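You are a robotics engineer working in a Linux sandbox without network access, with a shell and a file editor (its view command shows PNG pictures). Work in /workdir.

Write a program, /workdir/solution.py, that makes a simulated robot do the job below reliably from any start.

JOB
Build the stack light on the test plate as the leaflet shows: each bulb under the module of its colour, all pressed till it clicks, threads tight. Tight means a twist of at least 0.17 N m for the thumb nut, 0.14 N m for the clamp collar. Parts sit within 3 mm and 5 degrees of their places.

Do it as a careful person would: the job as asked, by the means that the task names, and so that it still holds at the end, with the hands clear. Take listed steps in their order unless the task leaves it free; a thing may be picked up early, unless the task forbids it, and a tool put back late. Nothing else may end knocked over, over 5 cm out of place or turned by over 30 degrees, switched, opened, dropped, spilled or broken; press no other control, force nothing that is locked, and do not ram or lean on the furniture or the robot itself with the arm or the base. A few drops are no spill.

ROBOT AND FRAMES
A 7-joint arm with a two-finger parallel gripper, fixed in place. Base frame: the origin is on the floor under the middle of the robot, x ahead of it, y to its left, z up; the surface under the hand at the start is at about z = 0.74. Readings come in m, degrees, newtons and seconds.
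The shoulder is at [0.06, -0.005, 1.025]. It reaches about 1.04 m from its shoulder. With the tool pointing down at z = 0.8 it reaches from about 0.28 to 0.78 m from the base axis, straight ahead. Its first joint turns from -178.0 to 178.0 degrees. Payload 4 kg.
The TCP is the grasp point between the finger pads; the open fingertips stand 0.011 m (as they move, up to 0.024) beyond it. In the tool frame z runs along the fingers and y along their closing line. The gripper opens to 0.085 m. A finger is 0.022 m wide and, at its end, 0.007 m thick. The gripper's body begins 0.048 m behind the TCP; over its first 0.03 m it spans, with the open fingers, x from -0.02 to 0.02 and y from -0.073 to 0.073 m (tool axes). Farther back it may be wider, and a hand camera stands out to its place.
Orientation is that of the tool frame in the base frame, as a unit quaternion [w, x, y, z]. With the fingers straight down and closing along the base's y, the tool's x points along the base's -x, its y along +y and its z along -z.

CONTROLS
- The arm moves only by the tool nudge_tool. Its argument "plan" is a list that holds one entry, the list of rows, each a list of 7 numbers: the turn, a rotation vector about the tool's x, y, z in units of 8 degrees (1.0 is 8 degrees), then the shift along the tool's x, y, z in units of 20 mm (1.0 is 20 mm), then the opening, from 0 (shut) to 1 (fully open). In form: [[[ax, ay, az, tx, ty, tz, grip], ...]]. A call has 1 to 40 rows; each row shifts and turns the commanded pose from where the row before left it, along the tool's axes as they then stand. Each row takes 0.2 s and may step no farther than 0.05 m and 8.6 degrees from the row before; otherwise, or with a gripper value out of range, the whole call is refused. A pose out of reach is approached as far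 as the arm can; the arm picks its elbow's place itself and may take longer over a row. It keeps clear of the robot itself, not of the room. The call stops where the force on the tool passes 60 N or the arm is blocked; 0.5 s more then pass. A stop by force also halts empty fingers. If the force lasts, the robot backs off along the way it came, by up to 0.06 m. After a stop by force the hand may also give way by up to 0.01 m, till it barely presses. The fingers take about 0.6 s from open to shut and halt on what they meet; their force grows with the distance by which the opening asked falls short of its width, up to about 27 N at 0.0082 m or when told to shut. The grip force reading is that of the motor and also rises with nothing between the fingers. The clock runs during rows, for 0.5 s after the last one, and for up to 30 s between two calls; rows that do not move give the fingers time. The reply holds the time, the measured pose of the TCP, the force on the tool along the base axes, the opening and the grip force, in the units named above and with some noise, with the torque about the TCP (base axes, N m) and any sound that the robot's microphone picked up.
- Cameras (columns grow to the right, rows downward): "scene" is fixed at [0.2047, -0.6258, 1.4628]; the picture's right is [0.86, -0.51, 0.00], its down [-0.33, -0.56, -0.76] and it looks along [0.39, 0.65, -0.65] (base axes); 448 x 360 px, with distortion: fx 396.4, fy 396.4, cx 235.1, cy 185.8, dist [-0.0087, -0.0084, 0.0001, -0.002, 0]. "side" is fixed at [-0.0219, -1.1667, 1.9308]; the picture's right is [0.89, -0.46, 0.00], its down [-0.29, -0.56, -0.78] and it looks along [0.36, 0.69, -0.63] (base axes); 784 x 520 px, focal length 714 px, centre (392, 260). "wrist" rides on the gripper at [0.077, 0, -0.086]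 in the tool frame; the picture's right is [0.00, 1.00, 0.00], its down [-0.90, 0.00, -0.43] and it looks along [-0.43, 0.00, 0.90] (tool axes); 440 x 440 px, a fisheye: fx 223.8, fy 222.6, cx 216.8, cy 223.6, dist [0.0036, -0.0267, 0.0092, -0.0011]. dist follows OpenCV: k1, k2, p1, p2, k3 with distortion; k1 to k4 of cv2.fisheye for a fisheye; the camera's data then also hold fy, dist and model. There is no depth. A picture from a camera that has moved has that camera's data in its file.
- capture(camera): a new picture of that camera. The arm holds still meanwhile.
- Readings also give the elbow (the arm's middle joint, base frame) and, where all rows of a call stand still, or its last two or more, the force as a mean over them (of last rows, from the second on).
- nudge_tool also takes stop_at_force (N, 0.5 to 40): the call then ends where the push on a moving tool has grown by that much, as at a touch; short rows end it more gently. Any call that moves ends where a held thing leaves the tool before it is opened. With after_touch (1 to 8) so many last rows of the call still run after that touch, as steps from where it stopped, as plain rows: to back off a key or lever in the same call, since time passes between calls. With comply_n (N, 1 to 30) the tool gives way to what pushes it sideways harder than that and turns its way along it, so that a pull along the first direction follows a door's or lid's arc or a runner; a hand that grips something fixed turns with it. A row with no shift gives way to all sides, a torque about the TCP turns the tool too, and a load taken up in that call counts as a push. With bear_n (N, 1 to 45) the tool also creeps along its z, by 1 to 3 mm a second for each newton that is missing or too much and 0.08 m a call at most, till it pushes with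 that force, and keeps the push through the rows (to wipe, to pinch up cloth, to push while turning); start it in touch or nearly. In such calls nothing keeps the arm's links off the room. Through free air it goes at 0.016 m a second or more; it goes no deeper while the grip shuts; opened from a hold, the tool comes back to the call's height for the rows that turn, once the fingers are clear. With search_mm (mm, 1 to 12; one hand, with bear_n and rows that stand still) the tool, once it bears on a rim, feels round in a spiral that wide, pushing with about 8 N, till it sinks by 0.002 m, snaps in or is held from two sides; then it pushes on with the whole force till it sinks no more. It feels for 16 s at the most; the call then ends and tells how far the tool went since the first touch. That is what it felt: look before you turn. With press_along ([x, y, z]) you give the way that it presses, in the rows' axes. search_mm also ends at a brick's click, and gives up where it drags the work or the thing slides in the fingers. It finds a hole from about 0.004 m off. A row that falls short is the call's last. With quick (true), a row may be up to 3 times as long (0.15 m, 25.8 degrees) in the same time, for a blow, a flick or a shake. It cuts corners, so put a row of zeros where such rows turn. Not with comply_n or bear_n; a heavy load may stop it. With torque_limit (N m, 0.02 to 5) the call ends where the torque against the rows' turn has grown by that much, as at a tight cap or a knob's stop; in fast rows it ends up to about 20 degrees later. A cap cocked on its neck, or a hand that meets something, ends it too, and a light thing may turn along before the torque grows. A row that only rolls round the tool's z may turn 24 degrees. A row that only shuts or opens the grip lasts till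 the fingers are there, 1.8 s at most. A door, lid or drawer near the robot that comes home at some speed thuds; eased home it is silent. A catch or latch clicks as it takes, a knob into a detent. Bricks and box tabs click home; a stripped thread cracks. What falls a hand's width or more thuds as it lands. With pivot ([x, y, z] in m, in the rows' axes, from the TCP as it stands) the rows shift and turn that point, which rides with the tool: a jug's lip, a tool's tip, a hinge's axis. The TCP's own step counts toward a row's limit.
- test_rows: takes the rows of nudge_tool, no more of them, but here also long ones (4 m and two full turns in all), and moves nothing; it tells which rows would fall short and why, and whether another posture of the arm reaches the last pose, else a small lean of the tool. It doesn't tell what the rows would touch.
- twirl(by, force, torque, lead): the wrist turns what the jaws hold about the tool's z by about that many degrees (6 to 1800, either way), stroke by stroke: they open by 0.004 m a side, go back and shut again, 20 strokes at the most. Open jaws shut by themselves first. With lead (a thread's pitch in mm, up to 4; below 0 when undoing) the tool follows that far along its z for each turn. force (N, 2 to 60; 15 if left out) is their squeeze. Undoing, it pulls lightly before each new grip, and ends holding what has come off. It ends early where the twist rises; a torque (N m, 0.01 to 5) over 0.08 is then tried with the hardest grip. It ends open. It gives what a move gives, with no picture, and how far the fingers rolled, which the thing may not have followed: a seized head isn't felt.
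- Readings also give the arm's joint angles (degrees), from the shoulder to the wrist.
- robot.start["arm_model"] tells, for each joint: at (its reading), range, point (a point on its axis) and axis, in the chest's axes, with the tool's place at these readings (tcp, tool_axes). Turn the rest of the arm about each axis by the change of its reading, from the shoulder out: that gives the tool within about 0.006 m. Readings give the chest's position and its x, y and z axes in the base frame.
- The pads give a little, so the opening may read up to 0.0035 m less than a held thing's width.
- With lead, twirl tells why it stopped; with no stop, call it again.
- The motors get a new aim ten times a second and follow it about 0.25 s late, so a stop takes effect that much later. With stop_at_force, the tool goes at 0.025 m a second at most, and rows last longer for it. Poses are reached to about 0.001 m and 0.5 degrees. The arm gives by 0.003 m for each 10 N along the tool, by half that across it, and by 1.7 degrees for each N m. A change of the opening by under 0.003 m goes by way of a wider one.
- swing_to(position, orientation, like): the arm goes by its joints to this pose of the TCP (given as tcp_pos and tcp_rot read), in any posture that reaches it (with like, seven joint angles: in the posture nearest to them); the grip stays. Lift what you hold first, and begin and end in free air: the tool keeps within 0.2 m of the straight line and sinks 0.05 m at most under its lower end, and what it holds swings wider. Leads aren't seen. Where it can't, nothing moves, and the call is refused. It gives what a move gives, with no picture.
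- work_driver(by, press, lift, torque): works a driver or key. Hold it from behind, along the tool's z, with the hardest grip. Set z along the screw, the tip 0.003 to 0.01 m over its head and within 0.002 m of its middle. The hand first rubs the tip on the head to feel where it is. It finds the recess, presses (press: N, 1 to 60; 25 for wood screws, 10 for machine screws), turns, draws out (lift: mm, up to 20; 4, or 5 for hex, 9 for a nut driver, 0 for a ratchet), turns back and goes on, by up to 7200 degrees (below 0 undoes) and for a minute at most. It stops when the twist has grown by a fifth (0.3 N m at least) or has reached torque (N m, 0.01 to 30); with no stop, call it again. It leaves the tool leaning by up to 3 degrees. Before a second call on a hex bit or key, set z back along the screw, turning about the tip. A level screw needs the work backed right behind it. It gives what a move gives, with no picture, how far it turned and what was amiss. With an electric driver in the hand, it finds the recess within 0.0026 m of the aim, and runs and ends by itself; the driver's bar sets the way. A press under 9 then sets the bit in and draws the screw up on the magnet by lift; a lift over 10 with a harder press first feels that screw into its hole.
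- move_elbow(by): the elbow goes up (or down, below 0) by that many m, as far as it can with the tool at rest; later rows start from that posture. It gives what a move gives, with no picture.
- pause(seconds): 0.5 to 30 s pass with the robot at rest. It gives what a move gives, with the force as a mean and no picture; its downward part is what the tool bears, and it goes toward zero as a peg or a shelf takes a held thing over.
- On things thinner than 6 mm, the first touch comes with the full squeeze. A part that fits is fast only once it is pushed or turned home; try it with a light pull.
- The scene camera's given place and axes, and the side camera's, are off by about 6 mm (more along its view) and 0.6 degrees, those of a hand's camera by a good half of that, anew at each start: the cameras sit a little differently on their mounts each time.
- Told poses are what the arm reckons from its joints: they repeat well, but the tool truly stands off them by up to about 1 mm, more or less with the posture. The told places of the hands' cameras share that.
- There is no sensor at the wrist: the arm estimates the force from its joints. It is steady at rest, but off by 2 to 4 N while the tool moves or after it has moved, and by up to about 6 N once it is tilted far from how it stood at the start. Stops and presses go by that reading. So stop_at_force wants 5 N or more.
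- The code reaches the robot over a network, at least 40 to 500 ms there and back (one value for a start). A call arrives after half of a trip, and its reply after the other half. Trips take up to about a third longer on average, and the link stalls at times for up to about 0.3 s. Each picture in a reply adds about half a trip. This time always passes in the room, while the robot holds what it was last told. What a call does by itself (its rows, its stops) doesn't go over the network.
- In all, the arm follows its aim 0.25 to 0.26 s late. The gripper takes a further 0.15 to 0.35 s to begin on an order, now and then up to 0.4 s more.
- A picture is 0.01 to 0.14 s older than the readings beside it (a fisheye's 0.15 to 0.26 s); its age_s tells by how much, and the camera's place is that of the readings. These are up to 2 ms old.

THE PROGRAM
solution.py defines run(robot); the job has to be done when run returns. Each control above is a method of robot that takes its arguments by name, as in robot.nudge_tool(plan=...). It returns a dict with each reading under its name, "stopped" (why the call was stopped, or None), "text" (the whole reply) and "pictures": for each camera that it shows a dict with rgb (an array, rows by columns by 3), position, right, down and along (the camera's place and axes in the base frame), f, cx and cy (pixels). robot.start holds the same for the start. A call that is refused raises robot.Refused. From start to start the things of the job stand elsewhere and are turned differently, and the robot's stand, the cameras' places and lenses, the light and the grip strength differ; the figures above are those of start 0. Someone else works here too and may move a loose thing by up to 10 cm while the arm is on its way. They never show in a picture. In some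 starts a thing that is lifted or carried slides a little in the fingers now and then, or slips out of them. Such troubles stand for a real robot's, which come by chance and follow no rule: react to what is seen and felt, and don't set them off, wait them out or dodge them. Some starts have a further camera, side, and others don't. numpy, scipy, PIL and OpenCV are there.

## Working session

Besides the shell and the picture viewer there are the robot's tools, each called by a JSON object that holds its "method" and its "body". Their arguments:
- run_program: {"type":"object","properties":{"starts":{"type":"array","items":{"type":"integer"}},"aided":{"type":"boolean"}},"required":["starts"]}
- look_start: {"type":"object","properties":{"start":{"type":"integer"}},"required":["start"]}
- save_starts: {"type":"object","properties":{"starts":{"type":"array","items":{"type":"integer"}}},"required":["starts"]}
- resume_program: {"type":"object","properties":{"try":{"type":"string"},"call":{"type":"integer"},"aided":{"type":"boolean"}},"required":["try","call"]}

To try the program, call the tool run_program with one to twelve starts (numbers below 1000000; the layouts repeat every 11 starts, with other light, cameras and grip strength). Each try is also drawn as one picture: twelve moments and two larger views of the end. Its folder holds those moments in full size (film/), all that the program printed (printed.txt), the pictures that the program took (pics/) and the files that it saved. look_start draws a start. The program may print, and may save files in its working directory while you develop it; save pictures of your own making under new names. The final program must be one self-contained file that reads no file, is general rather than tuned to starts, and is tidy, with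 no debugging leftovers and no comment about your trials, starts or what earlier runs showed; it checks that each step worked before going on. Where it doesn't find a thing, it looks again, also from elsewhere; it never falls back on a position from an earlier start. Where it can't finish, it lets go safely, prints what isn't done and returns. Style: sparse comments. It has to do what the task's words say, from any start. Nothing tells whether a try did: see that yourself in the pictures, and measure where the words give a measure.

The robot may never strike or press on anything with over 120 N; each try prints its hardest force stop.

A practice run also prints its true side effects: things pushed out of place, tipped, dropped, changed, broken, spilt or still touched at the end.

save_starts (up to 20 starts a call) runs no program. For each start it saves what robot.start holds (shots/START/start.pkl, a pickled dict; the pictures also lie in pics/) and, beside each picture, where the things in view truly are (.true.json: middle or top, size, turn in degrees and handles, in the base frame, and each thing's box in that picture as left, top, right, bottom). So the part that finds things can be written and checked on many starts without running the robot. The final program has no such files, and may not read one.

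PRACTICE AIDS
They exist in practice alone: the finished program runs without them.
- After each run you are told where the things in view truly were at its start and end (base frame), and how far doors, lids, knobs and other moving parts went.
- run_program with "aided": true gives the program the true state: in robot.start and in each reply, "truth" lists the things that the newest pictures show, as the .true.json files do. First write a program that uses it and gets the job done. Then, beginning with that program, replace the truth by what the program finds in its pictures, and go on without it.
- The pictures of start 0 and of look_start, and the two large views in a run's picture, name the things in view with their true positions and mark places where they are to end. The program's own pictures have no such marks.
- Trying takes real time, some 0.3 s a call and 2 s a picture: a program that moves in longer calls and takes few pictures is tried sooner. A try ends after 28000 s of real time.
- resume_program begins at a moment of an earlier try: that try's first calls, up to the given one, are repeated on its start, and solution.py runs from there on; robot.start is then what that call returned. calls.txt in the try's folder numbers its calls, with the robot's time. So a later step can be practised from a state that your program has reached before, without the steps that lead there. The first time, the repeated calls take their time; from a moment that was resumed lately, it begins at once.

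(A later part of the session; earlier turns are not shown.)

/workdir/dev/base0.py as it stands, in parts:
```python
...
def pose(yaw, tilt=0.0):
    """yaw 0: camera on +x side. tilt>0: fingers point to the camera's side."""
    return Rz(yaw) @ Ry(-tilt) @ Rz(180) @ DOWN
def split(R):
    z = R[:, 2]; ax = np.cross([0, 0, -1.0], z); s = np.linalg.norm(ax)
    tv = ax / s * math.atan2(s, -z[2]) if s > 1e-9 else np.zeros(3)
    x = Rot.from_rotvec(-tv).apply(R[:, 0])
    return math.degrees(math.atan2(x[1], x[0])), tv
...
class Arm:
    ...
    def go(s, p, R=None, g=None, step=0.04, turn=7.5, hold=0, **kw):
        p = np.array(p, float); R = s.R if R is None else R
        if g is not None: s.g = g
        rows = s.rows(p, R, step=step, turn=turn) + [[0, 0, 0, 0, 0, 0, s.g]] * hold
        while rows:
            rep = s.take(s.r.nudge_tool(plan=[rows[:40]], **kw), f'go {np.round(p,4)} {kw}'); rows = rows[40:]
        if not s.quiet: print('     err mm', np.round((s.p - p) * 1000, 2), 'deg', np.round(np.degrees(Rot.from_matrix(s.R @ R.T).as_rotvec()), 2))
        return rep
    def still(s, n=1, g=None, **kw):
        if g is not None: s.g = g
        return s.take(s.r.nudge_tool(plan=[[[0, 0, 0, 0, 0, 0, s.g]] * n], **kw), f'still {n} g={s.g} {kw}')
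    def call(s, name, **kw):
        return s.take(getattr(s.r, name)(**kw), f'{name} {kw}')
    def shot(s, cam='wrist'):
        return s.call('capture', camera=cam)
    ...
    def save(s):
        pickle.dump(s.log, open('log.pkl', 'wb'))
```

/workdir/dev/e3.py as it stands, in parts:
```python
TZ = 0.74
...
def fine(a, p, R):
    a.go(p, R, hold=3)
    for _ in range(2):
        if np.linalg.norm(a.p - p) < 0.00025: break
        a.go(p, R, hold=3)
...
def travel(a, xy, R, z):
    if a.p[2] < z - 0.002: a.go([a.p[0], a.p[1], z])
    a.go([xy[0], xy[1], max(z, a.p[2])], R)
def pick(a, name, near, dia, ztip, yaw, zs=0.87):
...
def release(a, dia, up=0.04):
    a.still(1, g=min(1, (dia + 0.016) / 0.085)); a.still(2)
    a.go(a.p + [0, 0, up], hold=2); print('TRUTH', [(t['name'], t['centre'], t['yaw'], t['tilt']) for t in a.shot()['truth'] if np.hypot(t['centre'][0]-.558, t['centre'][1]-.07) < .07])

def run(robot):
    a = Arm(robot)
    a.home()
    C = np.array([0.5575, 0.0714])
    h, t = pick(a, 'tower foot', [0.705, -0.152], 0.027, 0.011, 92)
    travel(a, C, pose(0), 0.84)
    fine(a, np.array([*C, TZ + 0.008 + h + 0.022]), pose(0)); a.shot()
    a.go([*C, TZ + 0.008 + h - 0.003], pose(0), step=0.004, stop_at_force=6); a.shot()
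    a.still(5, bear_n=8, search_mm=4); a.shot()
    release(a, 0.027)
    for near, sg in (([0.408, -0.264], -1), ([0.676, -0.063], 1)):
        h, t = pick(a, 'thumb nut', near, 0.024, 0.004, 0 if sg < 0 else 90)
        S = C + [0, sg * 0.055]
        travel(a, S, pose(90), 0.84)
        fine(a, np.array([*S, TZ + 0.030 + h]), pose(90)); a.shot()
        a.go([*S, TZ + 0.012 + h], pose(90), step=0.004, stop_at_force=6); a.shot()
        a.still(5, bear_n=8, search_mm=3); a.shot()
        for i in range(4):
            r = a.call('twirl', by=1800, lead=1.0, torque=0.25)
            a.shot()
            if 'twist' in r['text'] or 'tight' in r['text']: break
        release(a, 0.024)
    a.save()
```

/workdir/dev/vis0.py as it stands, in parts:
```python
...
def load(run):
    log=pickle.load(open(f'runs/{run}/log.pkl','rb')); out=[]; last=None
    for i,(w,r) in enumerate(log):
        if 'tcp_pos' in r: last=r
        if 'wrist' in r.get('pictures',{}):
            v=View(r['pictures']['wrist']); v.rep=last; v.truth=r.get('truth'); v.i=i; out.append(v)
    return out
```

```bash
cd /workdir; cat > dev/show.sh <<'EOF'
#!/bin/bash
# compact view of a run's printed.txt
sed -e 's/| tcp_rot: [^|]*//' -e 's/| force: [^|]*| mean force/| F/' -e 's/| joint angles: [^|]*//' -e 's/time_s/t/' -e 's/tcp_pos/p/' -e 's/gripper_force/gf/' -e 's/grip_width/w/' -e 's/| stopped None//' "$1/printed.txt" | grep -v "capture {" | cut -c1-330
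EOF
chmod +x dev/show.sh; dev/show.sh runs/004_start0 | sed -n 1,175p
```

```text
-- 0 start | real 0 
     t: 0.0 | p: [0.5072, 0.1937, 0.9886] | force: [0.0, 0.0, 0.0] | moment: [0.0, 0.0, 0.0] | w: 0.0851 | gf: 0.1 
-- 1 swing_to {'position': [0.5, 0.0, 1.02], 'orientation': [0.0, 1.0, -6.123233995736766e-17, 0.0], 'like': [0, 25, 0, 80, 0, 75, 0]} | real 4 
     t: 7.8 | p: [0.4998, 0.0001, 1.0198] | force: [0.0, -0.4, -0.6] | moment: [0.19, -0.12, 0.01] | w: 0.0851 | gf: 0.0 
-- 2 go [ 0.705  -0.152   1.0198] {} | real 6 
     t: 11.2 | p: [0.7056, -0.1521, 1.0202] | force: [-0.4, 0.0, -1.5] | moment: [0.09, -0.27, 0.23] | w: 0.0525 | gf: 0.1 
     err mm [ 0.6 -0.1  0.4] deg [ 0.16 -0.16  0.11]
TRUTH {'name': 'tower foot', 'centre': [0.705, -0.152, 0.756], 'size': [0.136, 0.048, 0.032], 'yaw': -178.0, 'tilt': 0, 'foot_top_z': [0.74, 0.772]}
-- 4 go [ 0.7045 -0.1507  0.815 ] {} | real 9 
     t: 13.8 | p: [0.7034, -0.1512, 0.8149] | F: [0.53, -0.28, -1.22] | moment: [0.16, -0.06, 0.15] | w: 0.0522 | gf: 0.2 
     err mm [-1.1 -0.5 -0.1] deg [ 0.08  0.08 -0.06]
-- 6 go [ 0.7045 -0.1507  0.775 ] {} | real 12 
     t: 15.6 | p: [0.7051, -0.1505, 0.7753] | F: [0.05, 0.03, -1.72] | moment: [0.04, -0.16, 0.05] | w: 0.0522 | gf: 0.1 
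     err mm [0.6 0.2 0.3] deg [ 0.08  0.08 -0.06]
-- 7 go [ 0.7045 -0.1507  0.775 ] {} | real 13 
     t: 17.1 | p: [0.7044, -0.1513, 0.7741] | F: [-0.33, 0.09, -1.22] | moment: [0.07, -0.17, 0.09] | w: 0.0522 | gf: 0.0 
     err mm [-0.1 -0.6 -0.9] deg [ 0.08  0.08 -0.06]
-- 8 go [ 0.7045 -0.1507  0.775 ] {} | real 14 
     t: 18.5 | p: [0.7043, -0.1502, 0.7757] | F: [0.1, 0.05, -1.01] | moment: [0.15, -0.26, 0.14] | w: 0.0525 | gf: 0.0 
     err mm [-0.2  0.5  0.7] deg [-0.4  -0.09  0.27]
-- 9 still 1 g=0 {} | real 15 
     t: 19.8 | p: [0.7042, -0.1502, 0.7757] | F: [0.37, 0.26, -0.97] | moment: [0.19, -0.2, 0.11] | w: 0.0281 | gf: 27.0 
-- 10 still 2 g=0 {} | real 16 
     t: 20.9 | p: [0.7043, -0.1502, 0.7756] | F: [-0.23, 0.19, -0.98] | moment: [0.21, -0.15, 0.11] | w: 0.0281 | gf: 26.6 
-- 12 go [ 0.7045 -0.1507  0.815 ] {} | real 19 
     t: 22.4 | p: [0.7046, -0.151, 0.8155] | F: [0.11, -0.1, -0.61] | moment: [0.12, -0.08, 0.18] | w: 0.0281 | gf: 26.9 
     err mm [ 0.1 -0.3  0.5] deg [-0.08 -0.08  0.27]
-- 14 go [ 0.7046 -0.151   0.84  ] {} | real 21 
     t: 23.7 | p: [0.7047, -0.1501, 0.8396] | force: [0.8, -0.3, -1.2] | moment: [0.2, 0.03, -0.08] | w: 0.0281 | gf: 26.8 
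     err mm [ 0.1  0.9 -0.4] deg [0.16 0.   0.  ]
-- 15 go [0.5575 0.0714 0.84  ] {} | real 23 
     t: 27.0 | p: [0.5588, 0.0714, 0.8398] | force: [0.8, -0.8, -1.5] | moment: [0.25, -0.14, 0.03] | w: 0.0281 | gf: 27.0 
     err mm [ 1.3  0.  -0.2] deg [-0.23  0.11  0.  ]
-- 16 go [0.5575 0.0714 0.805 ] {} | real 25 
     t: 28.4 | p: [0.5567, 0.0718, 0.8044] | F: [1.14, 0.62, -1.87] | moment: [-0.1, -0.03, 0.13] | w: 0.0281 | gf: 26.4 
     err mm [-0.8  0.4 -0.6] deg [-0.11  0.23 -0.46]
-- 17 go [0.5575 0.0714 0.805 ] {} | real 27 
     t: 29.9 | p: [0.5583, 0.0714, 0.8054] | F: [0.95, -0.06, -1.24] | moment: [-0.05, -0.14, 0.09] | w: 0.0281 | gf: 27.2 
     err mm [0.8 0.  0.4] deg [ 0.34 -0.11  0.  ]
-- 18 go [0.5575 0.0714 0.805 ] {} | real 28 
     t: 31.4 | p: [0.558, 0.0714, 0.8047] | F: [0.89, -0.62, -1.25] | moment: [0.17, -0.14, 0.01] | w: 0.0281 | gf: 27.7 
     err mm [ 0.5  0.  -0.3] deg [ 0.34 -0.11  0.  ]
-- 20 go [0.5575 0.0714 0.78  ] {'stop_at_force': 6} | real 32 | stopped stopped in row 7: the force on the tool changed by as much as was asked; the commanded pose now lies on the row's line, as far along as the tool got
     t: 34.2 | p: [0.5574, 0.0712, 0.7836] | force: [0.4, -1.2, -1.7] | moment: [0.01, -0.21, 0.26] | w: 0.0281 | gf: 26.7 | stopped in row 7: the force on the tool changed by as much as was asked; the commanded pose now lies on the row's line, as far along as the tool got
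     err mm [-0.1 -0.2  3.6] deg [-0.23 -0.23  0.  ]
-- 22 still 5 g=0 {'bear_n': 8, 'search_mm': 4} | real 50 
     t: 51.8 | p: [0.5587, 0.0716, 0.7811] | F: [0.33, -1.11, 6.15] | moment: [0.07, -0.01, 0.34] | w: 0.0281 | gf: 26.7 | the tool went since the first touch: [0.0012, 0.0003, -0.0026]
-- 24 still 1 g=0.5058823529411763 {} | real 53 
     t: 53.8 | p: [0.5586, 0.0716, 0.781] | F: [0.17, 0.12, -0.38] | moment: [0.03, 0.07, 0.32] | w: 0.0433 | gf: 0.0 
-- 25 still 2 g=0.5058823529411763 {} | real 54 
     t: 54.8 | p: [0.5587, 0.0716, 0.7811] | F: [0.39, 0.05, -0.44] | moment: [0.04, 0.09, 0.3] | w: 0.0433 | gf: 0.2 
-- 26 go [0.5587 0.0716 0.8211] {} | real 55 
     t: 56.3 | p: [0.5584, 0.0709, 0.8169] | F: [0.6, -0.8, -1.03] | moment: [0.24, 0.04, 0.01] | w: 0.0433 | gf: 0.0 
     err mm [-0.3 -0.7 -4.2] deg [0. 0. 0.]
TRUTH [('tower foot', [0.558, 0.071, 0.764], 90.0, 0)]
-- 28 go [0.5584 0.0709 0.87  ] {} | real 57 
     t: 58.1 | p: [0.5586, 0.0706, 0.8698] | force: [0.1, -1.0, -1.8] | moment: [0.29, -0.26, 0.11] | w: 0.0492 | gf: 0.1 
     err mm [ 0.2 -0.3 -0.2] deg [0. 0. 0.]
-- 29 go [ 0.408 -0.264  0.87 ] {} | real 59 
     t: 61.5 | p: [0.4072, -0.2627, 0.8701] | force: [0.1, -0.6, -1.4] | moment: [0.21, -0.2, -0.03] | w: 0.0492 | gf: 0.0 
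     err mm [-0.8  1.3  0.1] deg [ 0.    0.23 -0.23]
TRUTH {'name': 'thumb nut', 'centre': [0.408, -0.264, 0.747], 'size': [0.024, 0.024, 0.014], 'yaw': 65.0, 'tilt': 0, 'foot_top_z': [0.74, 0.754]}
-- 31 go [ 0.4075 -0.2627  0.8082] {} | real 61 
     t: 63.3 | p: [0.4073, -0.2627, 0.8088] | F: [0.31, -0.74, -1.58] | moment: [0.1, -0.08, -0.12] | w: 0.0492 | gf: 0.0 
     err mm [-0.2   0.    0.59] deg [ 0.    0.23 -0.23]
-- 33 go [ 0.4075 -0.2627  0.7682] {} | real 64 
     t: 66.0 | p: [0.4071, -0.2633, 0.7673] | F: [0.13, -0.47, -1.28] | moment: [0.07, -0.03, -0.01] | w: 0.0492 | gf: 0.0 
     err mm [-0.4  -0.6  -0.91] deg [ 0.23 -0.11  0.23]
-- 34 go [ 0.4075 -0.2627  0.7682] {} | real 65 
     t: 67.4 | p: [0.4079, -0.2624, 0.7684] | F: [0.26, -0.72, -1.39] | moment: [0.15, -0.09, -0.02] | w: 0.0492 | gf: 0.1 
     err mm [0.4  0.3  0.19] deg [ 0.23 -0.11  0.23]
-- 35 go [ 0.4075 -0.2627  0.7682] {} | real 66 
     t: 68.9 | p: [0.4077, -0.2627, 0.7684] | F: [0.71, -0.39, -1.25] | moment: [0.05, -0.09, 0.07] | w: 0.0492 | gf: 0.1 
     err mm [0.2  0.   0.19] deg [-0.34  0.11 -0.34]
-- 36 still 1 g=0 {} | real 67 
     t: 70.2 | p: [0.4077, -0.2627, 0.7682] | F: [0.68, -0.32, -1.21] | moment: [-0.06, -0.11, 0.1] | w: 0.0241 | gf: 26.3 
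-- 37 still 2 g=0 {} | real 68 
     t: 71.3 | p: [0.4077, -0.2627, 0.7683] | F: [0.44, -0.3, -1.17] | moment: [-0.03, -0.11, 0.06] | w: 0.0241 | gf: 27.1 
-- 39 go [ 0.4075 -0.2627  0.8082] {} | real 70 
     t: 72.8 | p: [0.4072, -0.2627, 0.8087] | F: [-0.06, -0.18, -0.73] | moment: [0.03, -0.05, 0.07] | w: 0.0241 | gf: 26.8 
     err mm [-0.3   0.    0.49] deg [ 0.23 -0.11  0.23]
-- 41 go [ 0.4072 -0.2627  0.84  ] {} | real 73 
     t: 74.1 | p: [0.4072, -0.2629, 0.8404] | force: [-0.1, 0.2, -1.4] | moment: [0.04, -0.21, 0.14] | w: 0.0241 | gf: 26.9 
     err mm [ 0.  -0.2  0.4] deg [ 0.    0.   -0.11]
-- 42 go [0.5575 0.0164 0.8404] {} | real 76 
     t: 77.4 | p: [0.5586, 0.0164, 0.838] | force: [-0.4, -1.1, -0.8] | moment: [0.3, -0.2, 0.2] | w: 0.0241 | gf: 26.9 
     err mm [ 1.1 -0.  -2.4] deg [-0.16  0.32 -0.08]
-- 43 go [0.5575 0.0164 0.7982] {} | real 77 
     t: 78.9 | p: [0.5568, 0.0161, 0.7981] | F: [1.16, -0.61, -1.87] | moment: [0.28, 0.1, 0.09] | w: 0.0241 | gf: 27.4 
     err mm [-0.7  -0.3  -0.11] deg [-0.24 -0.24 -0.16]
-- 44 go [0.5575 0.0164 0.7982] {} | real 78 
     t: 80.4 | p: [0.5581, 0.0166, 0.7984] | F: [0.28, -0.63, -0.85] | moment: [0.24, -0.01, -0.04] | w: 0.0241 | gf: 27.3 
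     err mm [0.6  0.2  0.19] deg [0.08 0.08 0.32]
-- 45 go [0.5575 0.0164 0.7982] {} | real 80 
     t: 81.8 | p: [0.5581, 0.0166, 0.7983] | F: [0.1, -0.4, -0.84] | moment: [0.15, -0.11, 0.03] | w: 0.0241 | gf: 26.8 
     err mm [0.6  0.2  0.09] deg [ 0.08  0.08 -0.16]
-- 47 go [0.5575 0.0164 0.7802] {'stop_at_force': 6} | real 83 | stopped stopped in row 5: the force on the tool changed by as much as was asked; the commanded pose now lies on the row's line, as far along as the tool got
     t: 83.9 | p: [0.5575, 0.0161, 0.7882] | force: [0.2, -0.6, 0.3] | moment: [0.2, -0.23, -0.05] | w: 0.0237 | gf: 26.8 | stopped in row 5: the force on the tool changed by as much as was asked; the commanded pose now lies on the row's line, as far along as the tool got
     err mm [ 0.   -0.3   7.99] deg [ 0.    0.   -0.16]
-- 49 still 5 g=0 {'bear_n': 8, 'search_mm': 3} | real 99 
     t: 101.4 | p: [0.5578, 0.0177, 0.7843] | F: [-1.24, -1.36, 7.23] | moment: [0.38, -0.2, -0.16] | w: 0.0233 | gf: 27.0 | the tool went since the first touch: [0.0003, 0.0013, -0.0037]
-- 51 twirl {'by': 1800, 'lead': 1.0, 'torque': 0.25} | real 146 
     t: 165.3 | p: [0.5571, 0.0167, 0.7802] | F: [-0.22, -0.78, -1.06] | moment: [0.15, -0.21, 0.11] | w: 0.0352 | gf: 0.0 | fingers rolled: 1010.0 | strokes: 6
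-- 53 twirl {'by': 1800, 'lead': 1.0, 'torque': 0.25} | real 200 
     t: 236.1 | p: [0.5579, 0.0161, 0.7785] | F: [-0.32, -0.12, -1.21] | moment: [0.2, -0.22, -0.03] | w: 0.0352 | gf: 0.0 | fingers rolled: 900.0 | strokes: 6
-- 55 twirl {'by': 1800, 'lead': 1.0, 'torque': 0.25} | real 266 
     t: 317.5 | p: [0.558, 0.0164, 0.7777] | F: [-0.23, -0.16, -0.59] | moment: [0.12, -0.12, 0.04] | w: 0.0352 | gf: 0.0 | fingers rolled: 535.0 | strokes: 9
-- 57 twirl {'by': 1800, 'lead': 1.0, 'torque': 0.25} | real 305 | stopped the twist at the wrist rose to the torque asked for
     t: 372.6 | p: [0.5573, 0.0161, 0.7786] | F: [-0.65, -0.5, -1.18] | moment: [0.06, -0.23, -0.06] | w: 0.0352 | gf: 0.1 | fingers rolled: 240.0 | strokes: 7 | stopped: the twist at the wrist rose to the torque asked for
-- 59 still 1 g=0.47058823529411764 {} | real 307 
     t: 374.0 | p: [0.5573, 0.016, 0.7786] | F: [-0.75, -0.31, -1.28] | moment: [0.12, -0.22, -0.04] | w: 0.0403 | gf: 0.1 
-- 60 still 2 g=0.47058823529411764 {} | real 308 
     t: 375.1 | p: [0.5573, 0.0161, 0.7786] | F: [-0.68, -0.29, -1.31] | moment: [0.1, -0.26, -0.04] | w: 0.0403 | gf: 0.0 
-- 61 go [0.5573 0.0161 0.8186] {} | real 308 
     t: 376.6 | p: [0.5578, 0.0161, 0.8193] | F: [-0.66, -0.53, -1.48] | moment: [0.1, -0.24, -0.06] | w: 0.0403 | gf: 0.0 
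     err mm [0.5 0.  0.7] deg [0. 0. 0.]
TRUTH [('tower foot', [0.558, 0.071, 0.764], 90.0, 0), ('thumb nut', [0.558, 0.016, 0.761], 134.0, 0)]
-- 63 go [0.5578 0.0161 0.87  ] {} | real 311 
     t: 378.5 | p: [0.5576, 0.0167, 0.8695] | force: [-0.7, -1.2, -0.8] | moment: [0.19, -0.3, 0.01] | w: 0.0492 | gf: 0.0 
     err mm [-0.2  0.6 -0.5] deg [0. 0. 0.]
-- 64 go [ 0.676 -0.063  0.87 ] {} | real 312 
     t: 380.7 | p: [0.6759, -0.0627, 0.8708] | force: [-0.2, -1.0, -2.1] | moment: [0.22, -0.26, 0.08] | w: 0.0492 | gf: 0.0 
     err mm [-0.1  0.3  0.8] deg [-0.16  0.   -0.16]
TRUTH {'name': 'thumb nut', 'centre': [0.676, -0.063, 0.747], 'size': [0.024, 0.024, 0.014], 'yaw': 4.0, 'tilt': 0, 'foot_top_z': [0.74, 0.754]}
-- 66 go [ 0.6755 -0.0617  0.8082] {} | real 314 
     t: 383.2 | p: [0.6757, -0.0616, 0.8073] | F: [0.56, -0.33, -1.52] | moment: [0.12, -0.33, -0.02] | w: 0.0492 | gf: 0.2 
     err mm [ 0.2   0.1  -0.91] deg [ 0.24  0.08 -0.16]
-- 68 go [ 0.6755 -0.0617  0.7682] {} | real 316 
     t: 384.9 | p: [0.6752, -0.063, 0.7677] | F: [-0.26, -0.69, -1.52] | moment: [0.1, -0.1, -0.01] | w: 0.0492 | gf: 0.0 
     err mm [-0.3  -1.3  -0.51] deg [-0.24  0.08  0.32]
-- 69 go [ 0.6755 -0.0617  0.7682] {} | real 317 
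     t: 386.4 | p: [0.6763, -0.0613, 0.7688] | F: [-0.69, -0.77, -0.85] | moment: [0.25, -0.12, 0.15] | w: 0.0492 | gf: 0.1 
     err mm [0.8  0.4  0.59] deg [ 0.16 -0.16 -0.16]
-- 70 go [ 0.6755 -0.0617  0.7682] {} | real 318 
     t: 387.8 | p: [0.675, -0.0618, 0.7682] | F: [-0.26, -0.81, -0.31] | moment: [0.14, -0.21, 0.08] | w: 0.0492 | gf: 0.1 
     err mm [-0.5  -0.1  -0.01] deg [-0.24  0.08 -0.16]
-- 71 still 1 g=0 {} | real 319 
     t: 389.3 | p: [0.6749, -0.0618, 0.768] | F: [-0.09, -0.86, -0.22] | moment: [0.02, -0.16, 0.06] | w: 0.0241 | gf: 26.5 
-- 72 still 2 g=0 {} | real 319 
     t: 390.3 | p: [0.675, -0.0618, 0.7681] | F: [0.12, -0.79, -0.42] | moment: [0.13, -0.16, 0.05] | w: 0.0241 | gf: 26.4 
-- 74 go [ 0.6755 -0.0617  0.8082] {} | real 322 
     t: 392.1 | p: [0.6756, -0.0615, 0.8079] | F: [0.61, 0.07, -1.34] | moment: [0.05, -0.03, -0.06] | w: 0.0241 | gf: 26.6 
     err mm [ 0.1   0.2  -0.31] deg [ 0.24 -0.08  0.32]
-- 76 go [ 0.6756 -0.0615  0.84  ] {} | real 324 
     t: 393.4 | p: [0.6753, -0.0618, 0.8408] | force: [0.0, -0.3, -0.7] | moment: [0.06, -0.22, 0.12] | w: 0.0241 | gf: 26.5 
     err mm [-0.3 -0.3  0.8] deg [0. 0. 0.]
-- 77 go [0.5575 0.1264 0.8408] {} | real 325 
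     t: 395.4 | p: [0.5578, 0.1263, 0.8404] | force: [-0.1, -0.9, -0.5] | moment: [0.28, -0.3, 0.07] | w: 0.0241 | gf: 26.8 
     err mm [ 0.3 -0.1 -0.4] deg [ 0.08 -0.08 -0.16]
-- 78 go [0.5575 0.1264 0.7982] {} | real 326 
     t: 397.1 | p: [0.5575, 0.1268, 0.798] | F: [-0.26, -0.37, -1.09] | moment: [0.26, -0.1, -0.03] | w: 0.0241 | gf: 27.2 
     err mm [ 0.    0.4  -0.21] deg [0.08 0.08 0.32]
-- 79 go [0.5575 0.1264 0.7982] {} | real 328 
     t: 398.6 | p: [0.5575, 0.1268, 0.7979] | F: [0.06, -0.21, -0.65] | moment: [0.24, 0.01, -0.01] | w: 0.0241 | gf: 27.3 
     err mm [ 0.    0.4  -0.31] deg [ 0.08  0.08 -0.16]
-- 80 go [0.5575 0.1264 0.7982] {} | real 329 
     t: 400.1 | p: [0.5571, 0.1257, 0.7991] | F: [-0.24, -0.33, -0.58] | moment: [0.35, -0.05, -0.1] | w: 0.0241 | gf: 27.0 
     err mm [-0.4  -0.7   0.89] deg [-0.08 -0.24 -0.16]
-- 82 go [0.5575 0.1264 0.7802] {'stop_at_force': 6} | real 332 | stopped stopped in row 5: the force on the tool changed by as much as was asked; the commanded pose now lies on the row's line, as far along as the tool got
     t: 402.0 | p: [0.5572, 0.1262, 0.7876] | force: [0.2, -0.7, -0.4] | moment: [0.25, -0.13, 0.06] | w: 0.0233 | gf: 26.8 | stopped in row 5: the force on the tool changed by as much as was asked; the commanded pose now lies on the row's line, as far along as the tool got
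     err mm [-0.3  -0.2   7.39] deg [-0.16 -0.16 -0.08]
-- 84 still 5 g=0 {'bear_n': 8, 'search_mm': 3} | real 340 | stopped stopped in row 5: it sank and bears again, or is held from two sides; the commanded pose is now the measured one
     t: 409.3 | p: [0.557, 0.1264, 0.7868] | F: [-1.87, -1.39, 6.85] | moment: [0.16, -0.19, 0.18] | w: 0.0233 | gf: 26.5 | the tool went since the first touch: [-0.0002, 0.0, -0.0008] | stopped in row 5: it sank and bears again, or is held from two sides; the commanded pose is now the measured one
-- 86 twirl {'by': 1800, 'lead': 1.0, 'torque': 0.25} | real 387 
     t: 473.1 | p: [0.5569, 0.1245, 0.7843] | F: [-0.03, -0.49, -0.43] | moment: [0.12, -0.21, 0.04] | w: 0.0355 | gf: 0.0 | fingers rolled: 1000.0 | strokes: 6
-- 88 twirl {'by': 1800, 'lead': 1.0, 'torque': 0.25} | real 445 
     t: 544.6 | p: [0.5576, 0.1247, 0.7817] | F: [-1.27, -0.63, -1.1] | moment: [0.16, -0.39, 0.03] | w: 0.0355 | gf: 0.2 | fingers rolled: 900.0 | strokes: 6
-- 90 twirl {'by': 1800, 'lead': 1.0, 'torque': 0.25} | real 483 | stopped the twist at the wrist rose to the torque asked for
     t: 593.6 | p: [0.5575, 0.1256, 0.782] | F: [-0.7, -0.04, -0.99] | moment: [0.16, -0.22, 0.12] | w: 0.0355 | gf: 0.1 | fingers rolled: 298.0 | strokes: 5 | stopped: the twist at the wrist rose to the torque asked for
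-- 92 still 1 g=0.47058823529411764 {} | real 486 
     t: 594.9 | p: [0.5575, 0.1256, 0.7819] | F: [-0.64, -0.18, -1.04] | moment: [0.16, -0.2, 0.15] | w: 0.0407 | gf: 0.1 
-- 93 still 2 g=0.47058823529411764 {} | real 486 
     t: 596.0 | p: [0.5575, 0.1256, 0.7819] | F: [-0.55, -0.17, -1.16] | moment: [0.13, -0.22, 0.15] | w: 0.0407 | gf: 0.1 
-- 94 go [0.5575 0.1256 0.8219] {} | real 487 
     t: 597.4 | p: [0.5568, 0.1258, 0.8219] | F: [-0.53, 0.1, -0.63] | moment: [0.06, -0.27, 0.05] | w: 0.0407 | gf: 0.0 
```

```bash
cd /workdir; cat > dev/mont.py <<'EOF'
import sys, pickle, cv2, numpy as np
# usage: mont.py run idx,idx,... [crop x0,y0,x1,y1] [scale] [cols]
run=sys.argv[1]; log=pickle.load(open(f'runs/{run}/log.pkl','rb'))
ids=[int(x) for x in sys.argv[2].split(',')] if sys.argv[2]!='all' else [i for i,(w,r) in enumerate(log) if r.get('pictures')]
cr=[int(x) for x in sys.argv[3].split(',')] if len(sys.argv)>3 else [0,0,440,440]
sc=float(sys.argv[4]) if len(sys.argv)>4 else 1; cols=int(sys.argv[5]) if len(sys.argv)>5 else 4
ims=[]
for i in ids:
    p=log[i][1]['pictures']; p=p.get('wrist') or list(p.values())[0]
    im=p['rgb'][cr[1]:cr[3],cr[0]:cr[2],::-1].astype(np.float32)/255
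    im=cv2.resize((im**0.75*255).astype(np.uint8),(int((cr[2]-cr[0])*sc),int((cr[3]-cr[1])*sc)),interpolation=cv2.INTER_CUBIC)
    cv2.putText(im,str(i),(5,22),0,0.7,(255,255,255),2); ims.append(im)
while len(ims)%cols: ims.append(ims[0]*0)
cv2.imwrite('v/a.png',np.vstack([np.hstack(ims[i:i+cols]) for i in range(0,len(ims),cols)]))
EOF
python3 dev/mont.py 004_start0 11,13,19,21,23,27,38,40,46,48,50,62,81,83,85,95 100,160,340,370 1.6 4
```

```text
(no output)
```

View /workdir/v/a.png

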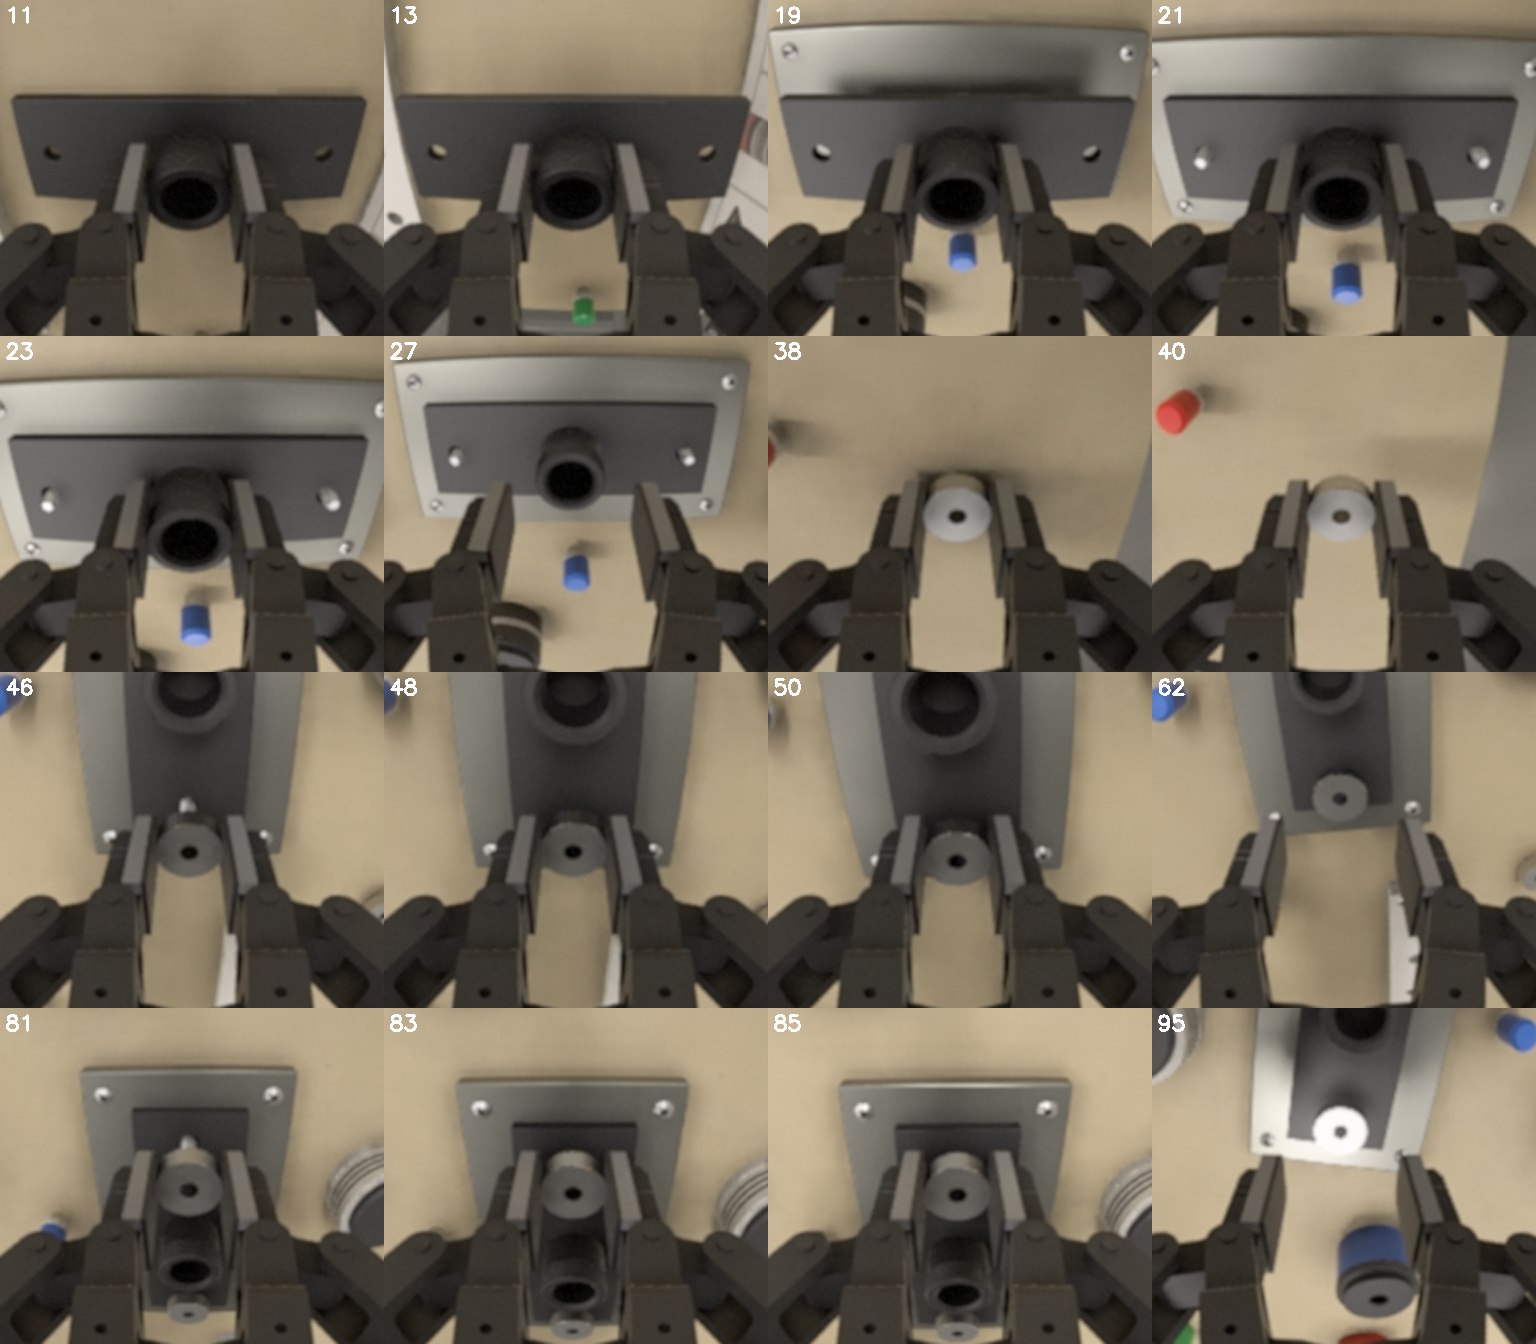

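```bash
cd /workdir; python3 - <<'EOF'
s=open('dev/e3.py').read()
head=s[:s.index('def run(robot):')]
head=head.replace("""    for _ in range(2):
        if np.linalg.norm(a.p - p) < 0.00025: break""","""    for _ in range(2):
        if np.linalg.norm((a.p - p)[:2]) < 0.0006: break""")
open('dev/eh.py','w').write(head)
EOF
cat > dev/e4.py <<'EOF'
def place(a, C, zb, h, yaw, depth):
    travel(a, C, pose(yaw), zb + h + 0.03)
    fine(a, np.array([*C, zb + h + 0.008]), pose(yaw)); a.shot()
    a.go([*C, zb + h - depth], pose(yaw), step=0.003, stop_at_force=6)
    print('BOTTOM', round((a.p[2] - h - TZ) * 1000, 1)); a.shot()
def push(a, h, forces):
    for f in forces:
        r = a.still(4, bear_n=f)
        print('BOTTOM', f, round((a.p[2] - h - TZ) * 1000, 1))
        if 'click' in r['text']: break
    a.shot()
def run(robot):
    a = Arm(robot)
    C = np.array([0.5575, 0.0708])
    a.go([0.55, 0.05, 0.9], pose(0))
    h, t = pick(a, 'tower pole', [0.598, -0.28], 0.018, 0.044, 0, 0.9); h -= 0.004
    place(a, C, TZ + 0.040, h, 0, 0.034)
    push(a, h, [8, 15, 25])
    release(a, 0.018, 0.06)
    ztop = [t for t in a.rep['truth'] if t['name'] == 'tower pole'][0]['foot_top_z'][1]
    h, t = pick(a, 'clamp collar', [0.361, -0.119], 0.038, 0.003, 0, 0.9)
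    place(a, C, ztop, h, 0, 0.065)
    for i in range(4):
        r = a.call('twirl', by=1800, lead=1.5, torque=0.2)
        print('BOTTOM', round((a.p[2] - h - TZ) * 1000, 1)); a.shot()
        if 'twist' in r['text']: break
    release(a, 0.038, 0.08)
    h, t = pick(a, 'terminal housing', [0.41, 0.116], 0.05, 0.014, 0, 0.9)
    place(a, C, ztop, h, 0, 0.02)
    push(a, h, [8, 14, 20, 26, 32, 40])
    release(a, 0.05, 0.06)
    h, t = pick(a, 'led bulb', [0.486, 0.068], 0.015, 0.015, 0, 0.93)
    ztop = ztop + 0.042 - 0.014
    place(a, C, ztop, h, 0, 0.015)
    push(a, h, [6, 10, 14, 20, 26])
    release(a, 0.015, 0.06)
    h, t = pick(a, 'light module', [0.521, 0.225], 0.05, 0.014, 0, 0.95)
    place(a, C, ztop + 0.022, h, 0, 0.035)
    push(a, h, [8, 14, 20, 26, 32, 40])
    release(a, 0.05, 0.06)
    a.save()
EOF
cat dev/base0.py dev/eh.py dev/e4.py > solution.py
```

```text
(no output)
```

{"method": "resume_program", "body": {"try": "runs/004_start0", "call": 94, "aided": true}}

```text
start 0: the program ran to its end; ended at 997 s after 141 calls; force stops 0; side effects: none; picture: runs/005_start0/film.png
truly, at the start (base frame, m): tower foot middle [0.705, -0.152, 0.756], turned -178.0 degrees; thumb nut middle [0.408, -0.264, 0.747], turned 65.0 degrees; thumb nut middle [0.676, -0.063, 0.747], turned 4.0 degrees; tower pole middle [0.598, -0.28, 0.781], turned -90.0 degrees; clamp collar middle [0.361, -0.119, 0.747], turned -130.0 degrees; terminal housing middle [0.41, 0.116, 0.761], turned -143.0 degrees; led bulb middle [0.486, 0.068, 0.755], turned 5.0 degrees; light module middle [0.521, 0.225, 0.761], turned -83.0 degrees; led bulb middle [0.719, -0.305, 0.755], turned 50.0 degrees; light module middle [0.688, 0.379, 0.761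], turned 61.0 degrees; led bulb middle [0.507, -0.063, 0.755], turned -126.0 degrees; light module middle [0.726, 0.288, 0.761], turned 160.0 degrees; led bulb middle [0.433, -0.195, 0.755], turned 63.0 degrees; light module middle [0.504, 0.358, 0.761], turned -150.0 degrees; buzzer middle [0.655, 0.09, 0.756], turned 78.0 degrees; top cap middle [0.76, 0.206, 0.749], turned 167.0 degrees
truly, at the end (base frame, m): tower foot middle [0.558, 0.071, 0.764], turned 90.0 degrees; thumb nut middle [0.558, 0.016, 0.761], turned 134.0 degrees; thumb nut middle [0.558, 0.124, 0.761], turned -2.0 degrees; tower pole middle [0.558, 0.071, 0.791], turned -90.0 degrees; clamp collar middle [0.558, 0.071, 0.782], turned 35.0 degrees; terminal housing middle [0.558, 0.071, 0.835], turned -143.0 degrees; led bulb middle [0.558, 0.071, 0.862], turned 6.0 degrees; light module middle [0.558, 0.071, 0.872], turned -82.0 degrees; led bulb middle [0.719, -0.305, 0.755], turned 50.0 degrees; light module middle [0.688, 0.379, 0.761], turned 61.0 degrees; led bulb middle [0.507, -0.063, 0.755], turned -126.0 degrees; light module middle [0.726, 0.288, 0.761], turned 160.0 degrees; led bulb middle [0.433, -0.195, 0.755], turned 63.0 degrees; light module middle [0.504, 0.358, 0.761], turned -150.0 degrees; buzzer middle [0.655, 0.09, 0.756], turned 78.0 degrees; top cap middle [0.76, 0.206, 0.749], turned 167.0 degrees
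0.01, -0.17, -0.09] | grip_width: 0.0492 | gripper_force: 26.5 | joint angles: [10.0, 36.2, 3.3, 89.8, -2.5, 53.8, -6.2]
BOTTOM 26 95.1
-- 135 still 4 g=0 {'bear_n': 32} | real 536 | stopped None
     time_s: 989.6 | tcp_pos: [0.5601, 0.0715, 0.8696] | tcp_rot: [-0.001, 1.0, -0.003, 0.005] | force: [-6.5, 1.2, 31.5] | mean force: [-5.29, 1.24, 27.88] | moment: [-0.1, -0.04, -0.05] | grip_width: 0.0492 | gripper_force: 25.6 | joint angles: [10.0, 36.3, 3.3, 89.9, -2.4, 53.5, -6.2]
BOTTOM 32 94.6
-- 136 still 4 g=0 {'bear_n': 40} | real 540 | stopped None
     time_s: 991.1 | tcp_pos: [0.5605, 0.0716, 0.8689] | tcp_rot: [-0.001, 1.0, -0.003, 0.006] | force: [-8.8, 0.6, 39.6] | mean force: [-8.69, 0.79, 37.9] | moment: [-0.08, 0.07, -0.03] | grip_width: 0.0492 | gripper_force: 25.9 | joint angles: [10.0, 36.3, 3.3, 89.9, -2.5, 53.2, -6.2]
BOTTOM 40 93.9
-- 137 capture {'camera': 'wrist'} | real 542 | stopped None
-- 138 still 1 g=0.7764705882352941 {} | real 547 | stopped None
     time_s: 994.0 | tcp_pos: [0.5603, 0.0711, 0.8707] | tcp_rot: [-0.002, 1.0, -0.003, 0.006] | force: [0.4, 0.6, -0.8] | mean force: [0.16, 0.7, -0.69] | moment: [-0.04, -0.15, -0.02] | grip_width: 0.0662 | gripper_force: 0.1 | joint angles: [9.9, 36.0, 3.2, 90.0, -2.5, 53.4, -6.1] | heard: pop
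-- 139 still 2 g=0.7764705882352941 {} | real 548 | stopped None
     time_s: 995.0 | tcp_pos: [0.5603, 0.0712, 0.8707] | tcp_rot: [-0.002, 1.0, -0.003, 0.006] | force: [0.2, 0.5, -0.7] | mean force: [0.25, 0.61, -0.71] | moment: [-0.04, -0.19, -0.01] | grip_width: 0.0662 | gripper_force: 0.1 | joint angles: [9.9, 36.0, 3.2, 90.0, -2.5, 53.4, -6.1]
-- 140 go [0.5603 0.0712 0.9307] {} | real 549 | stopped None
     time_s: 996.5 | tcp_pos: [0.5585, 0.0709, 0.9049] | tcp_rot: [0.0, 1.0, -0.002, 0.0] | force: [-0.4, 0.1, -1.5] | mean force: [-0.5, 0.01, -1.01] | moment: [0.12, -0.34, -0.04] | grip_width: 0.0662 | gripper_force: 0.0 | joint angles: [10.0, 33.7, 3.4, 87.1, -2.2, 59.4, -6.4]
     err mm [ -1.8  -0.3 -25.8] deg [-0.23  0.69  0.11]
-- 141 capture {'camera': 'wrist'} | real 550 | stopped None
TRUTH [('tower foot', [0.558, 0.071, 0.764], 90.0, 0), ('thumb nut', [0.558, 0.016, 0.761], 134.0, 0), ('thumb nut', [0.558, 0.124, 0.761], -2.0, 0), ('tower pole', [0.558, 0.071, 0.791], -90.0, 0), ('clamp collar', [0.558, 0.071, 0.782], 35.0, 0), ('terminal housing', [0.558, 0.071, 0.835], -143.0, 0), ('led bulb', [0.558, 0.071, 0.862], 6.0, 0), ('light module', [0.558, 0.071, 0.872], -82.0, 0)]
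```

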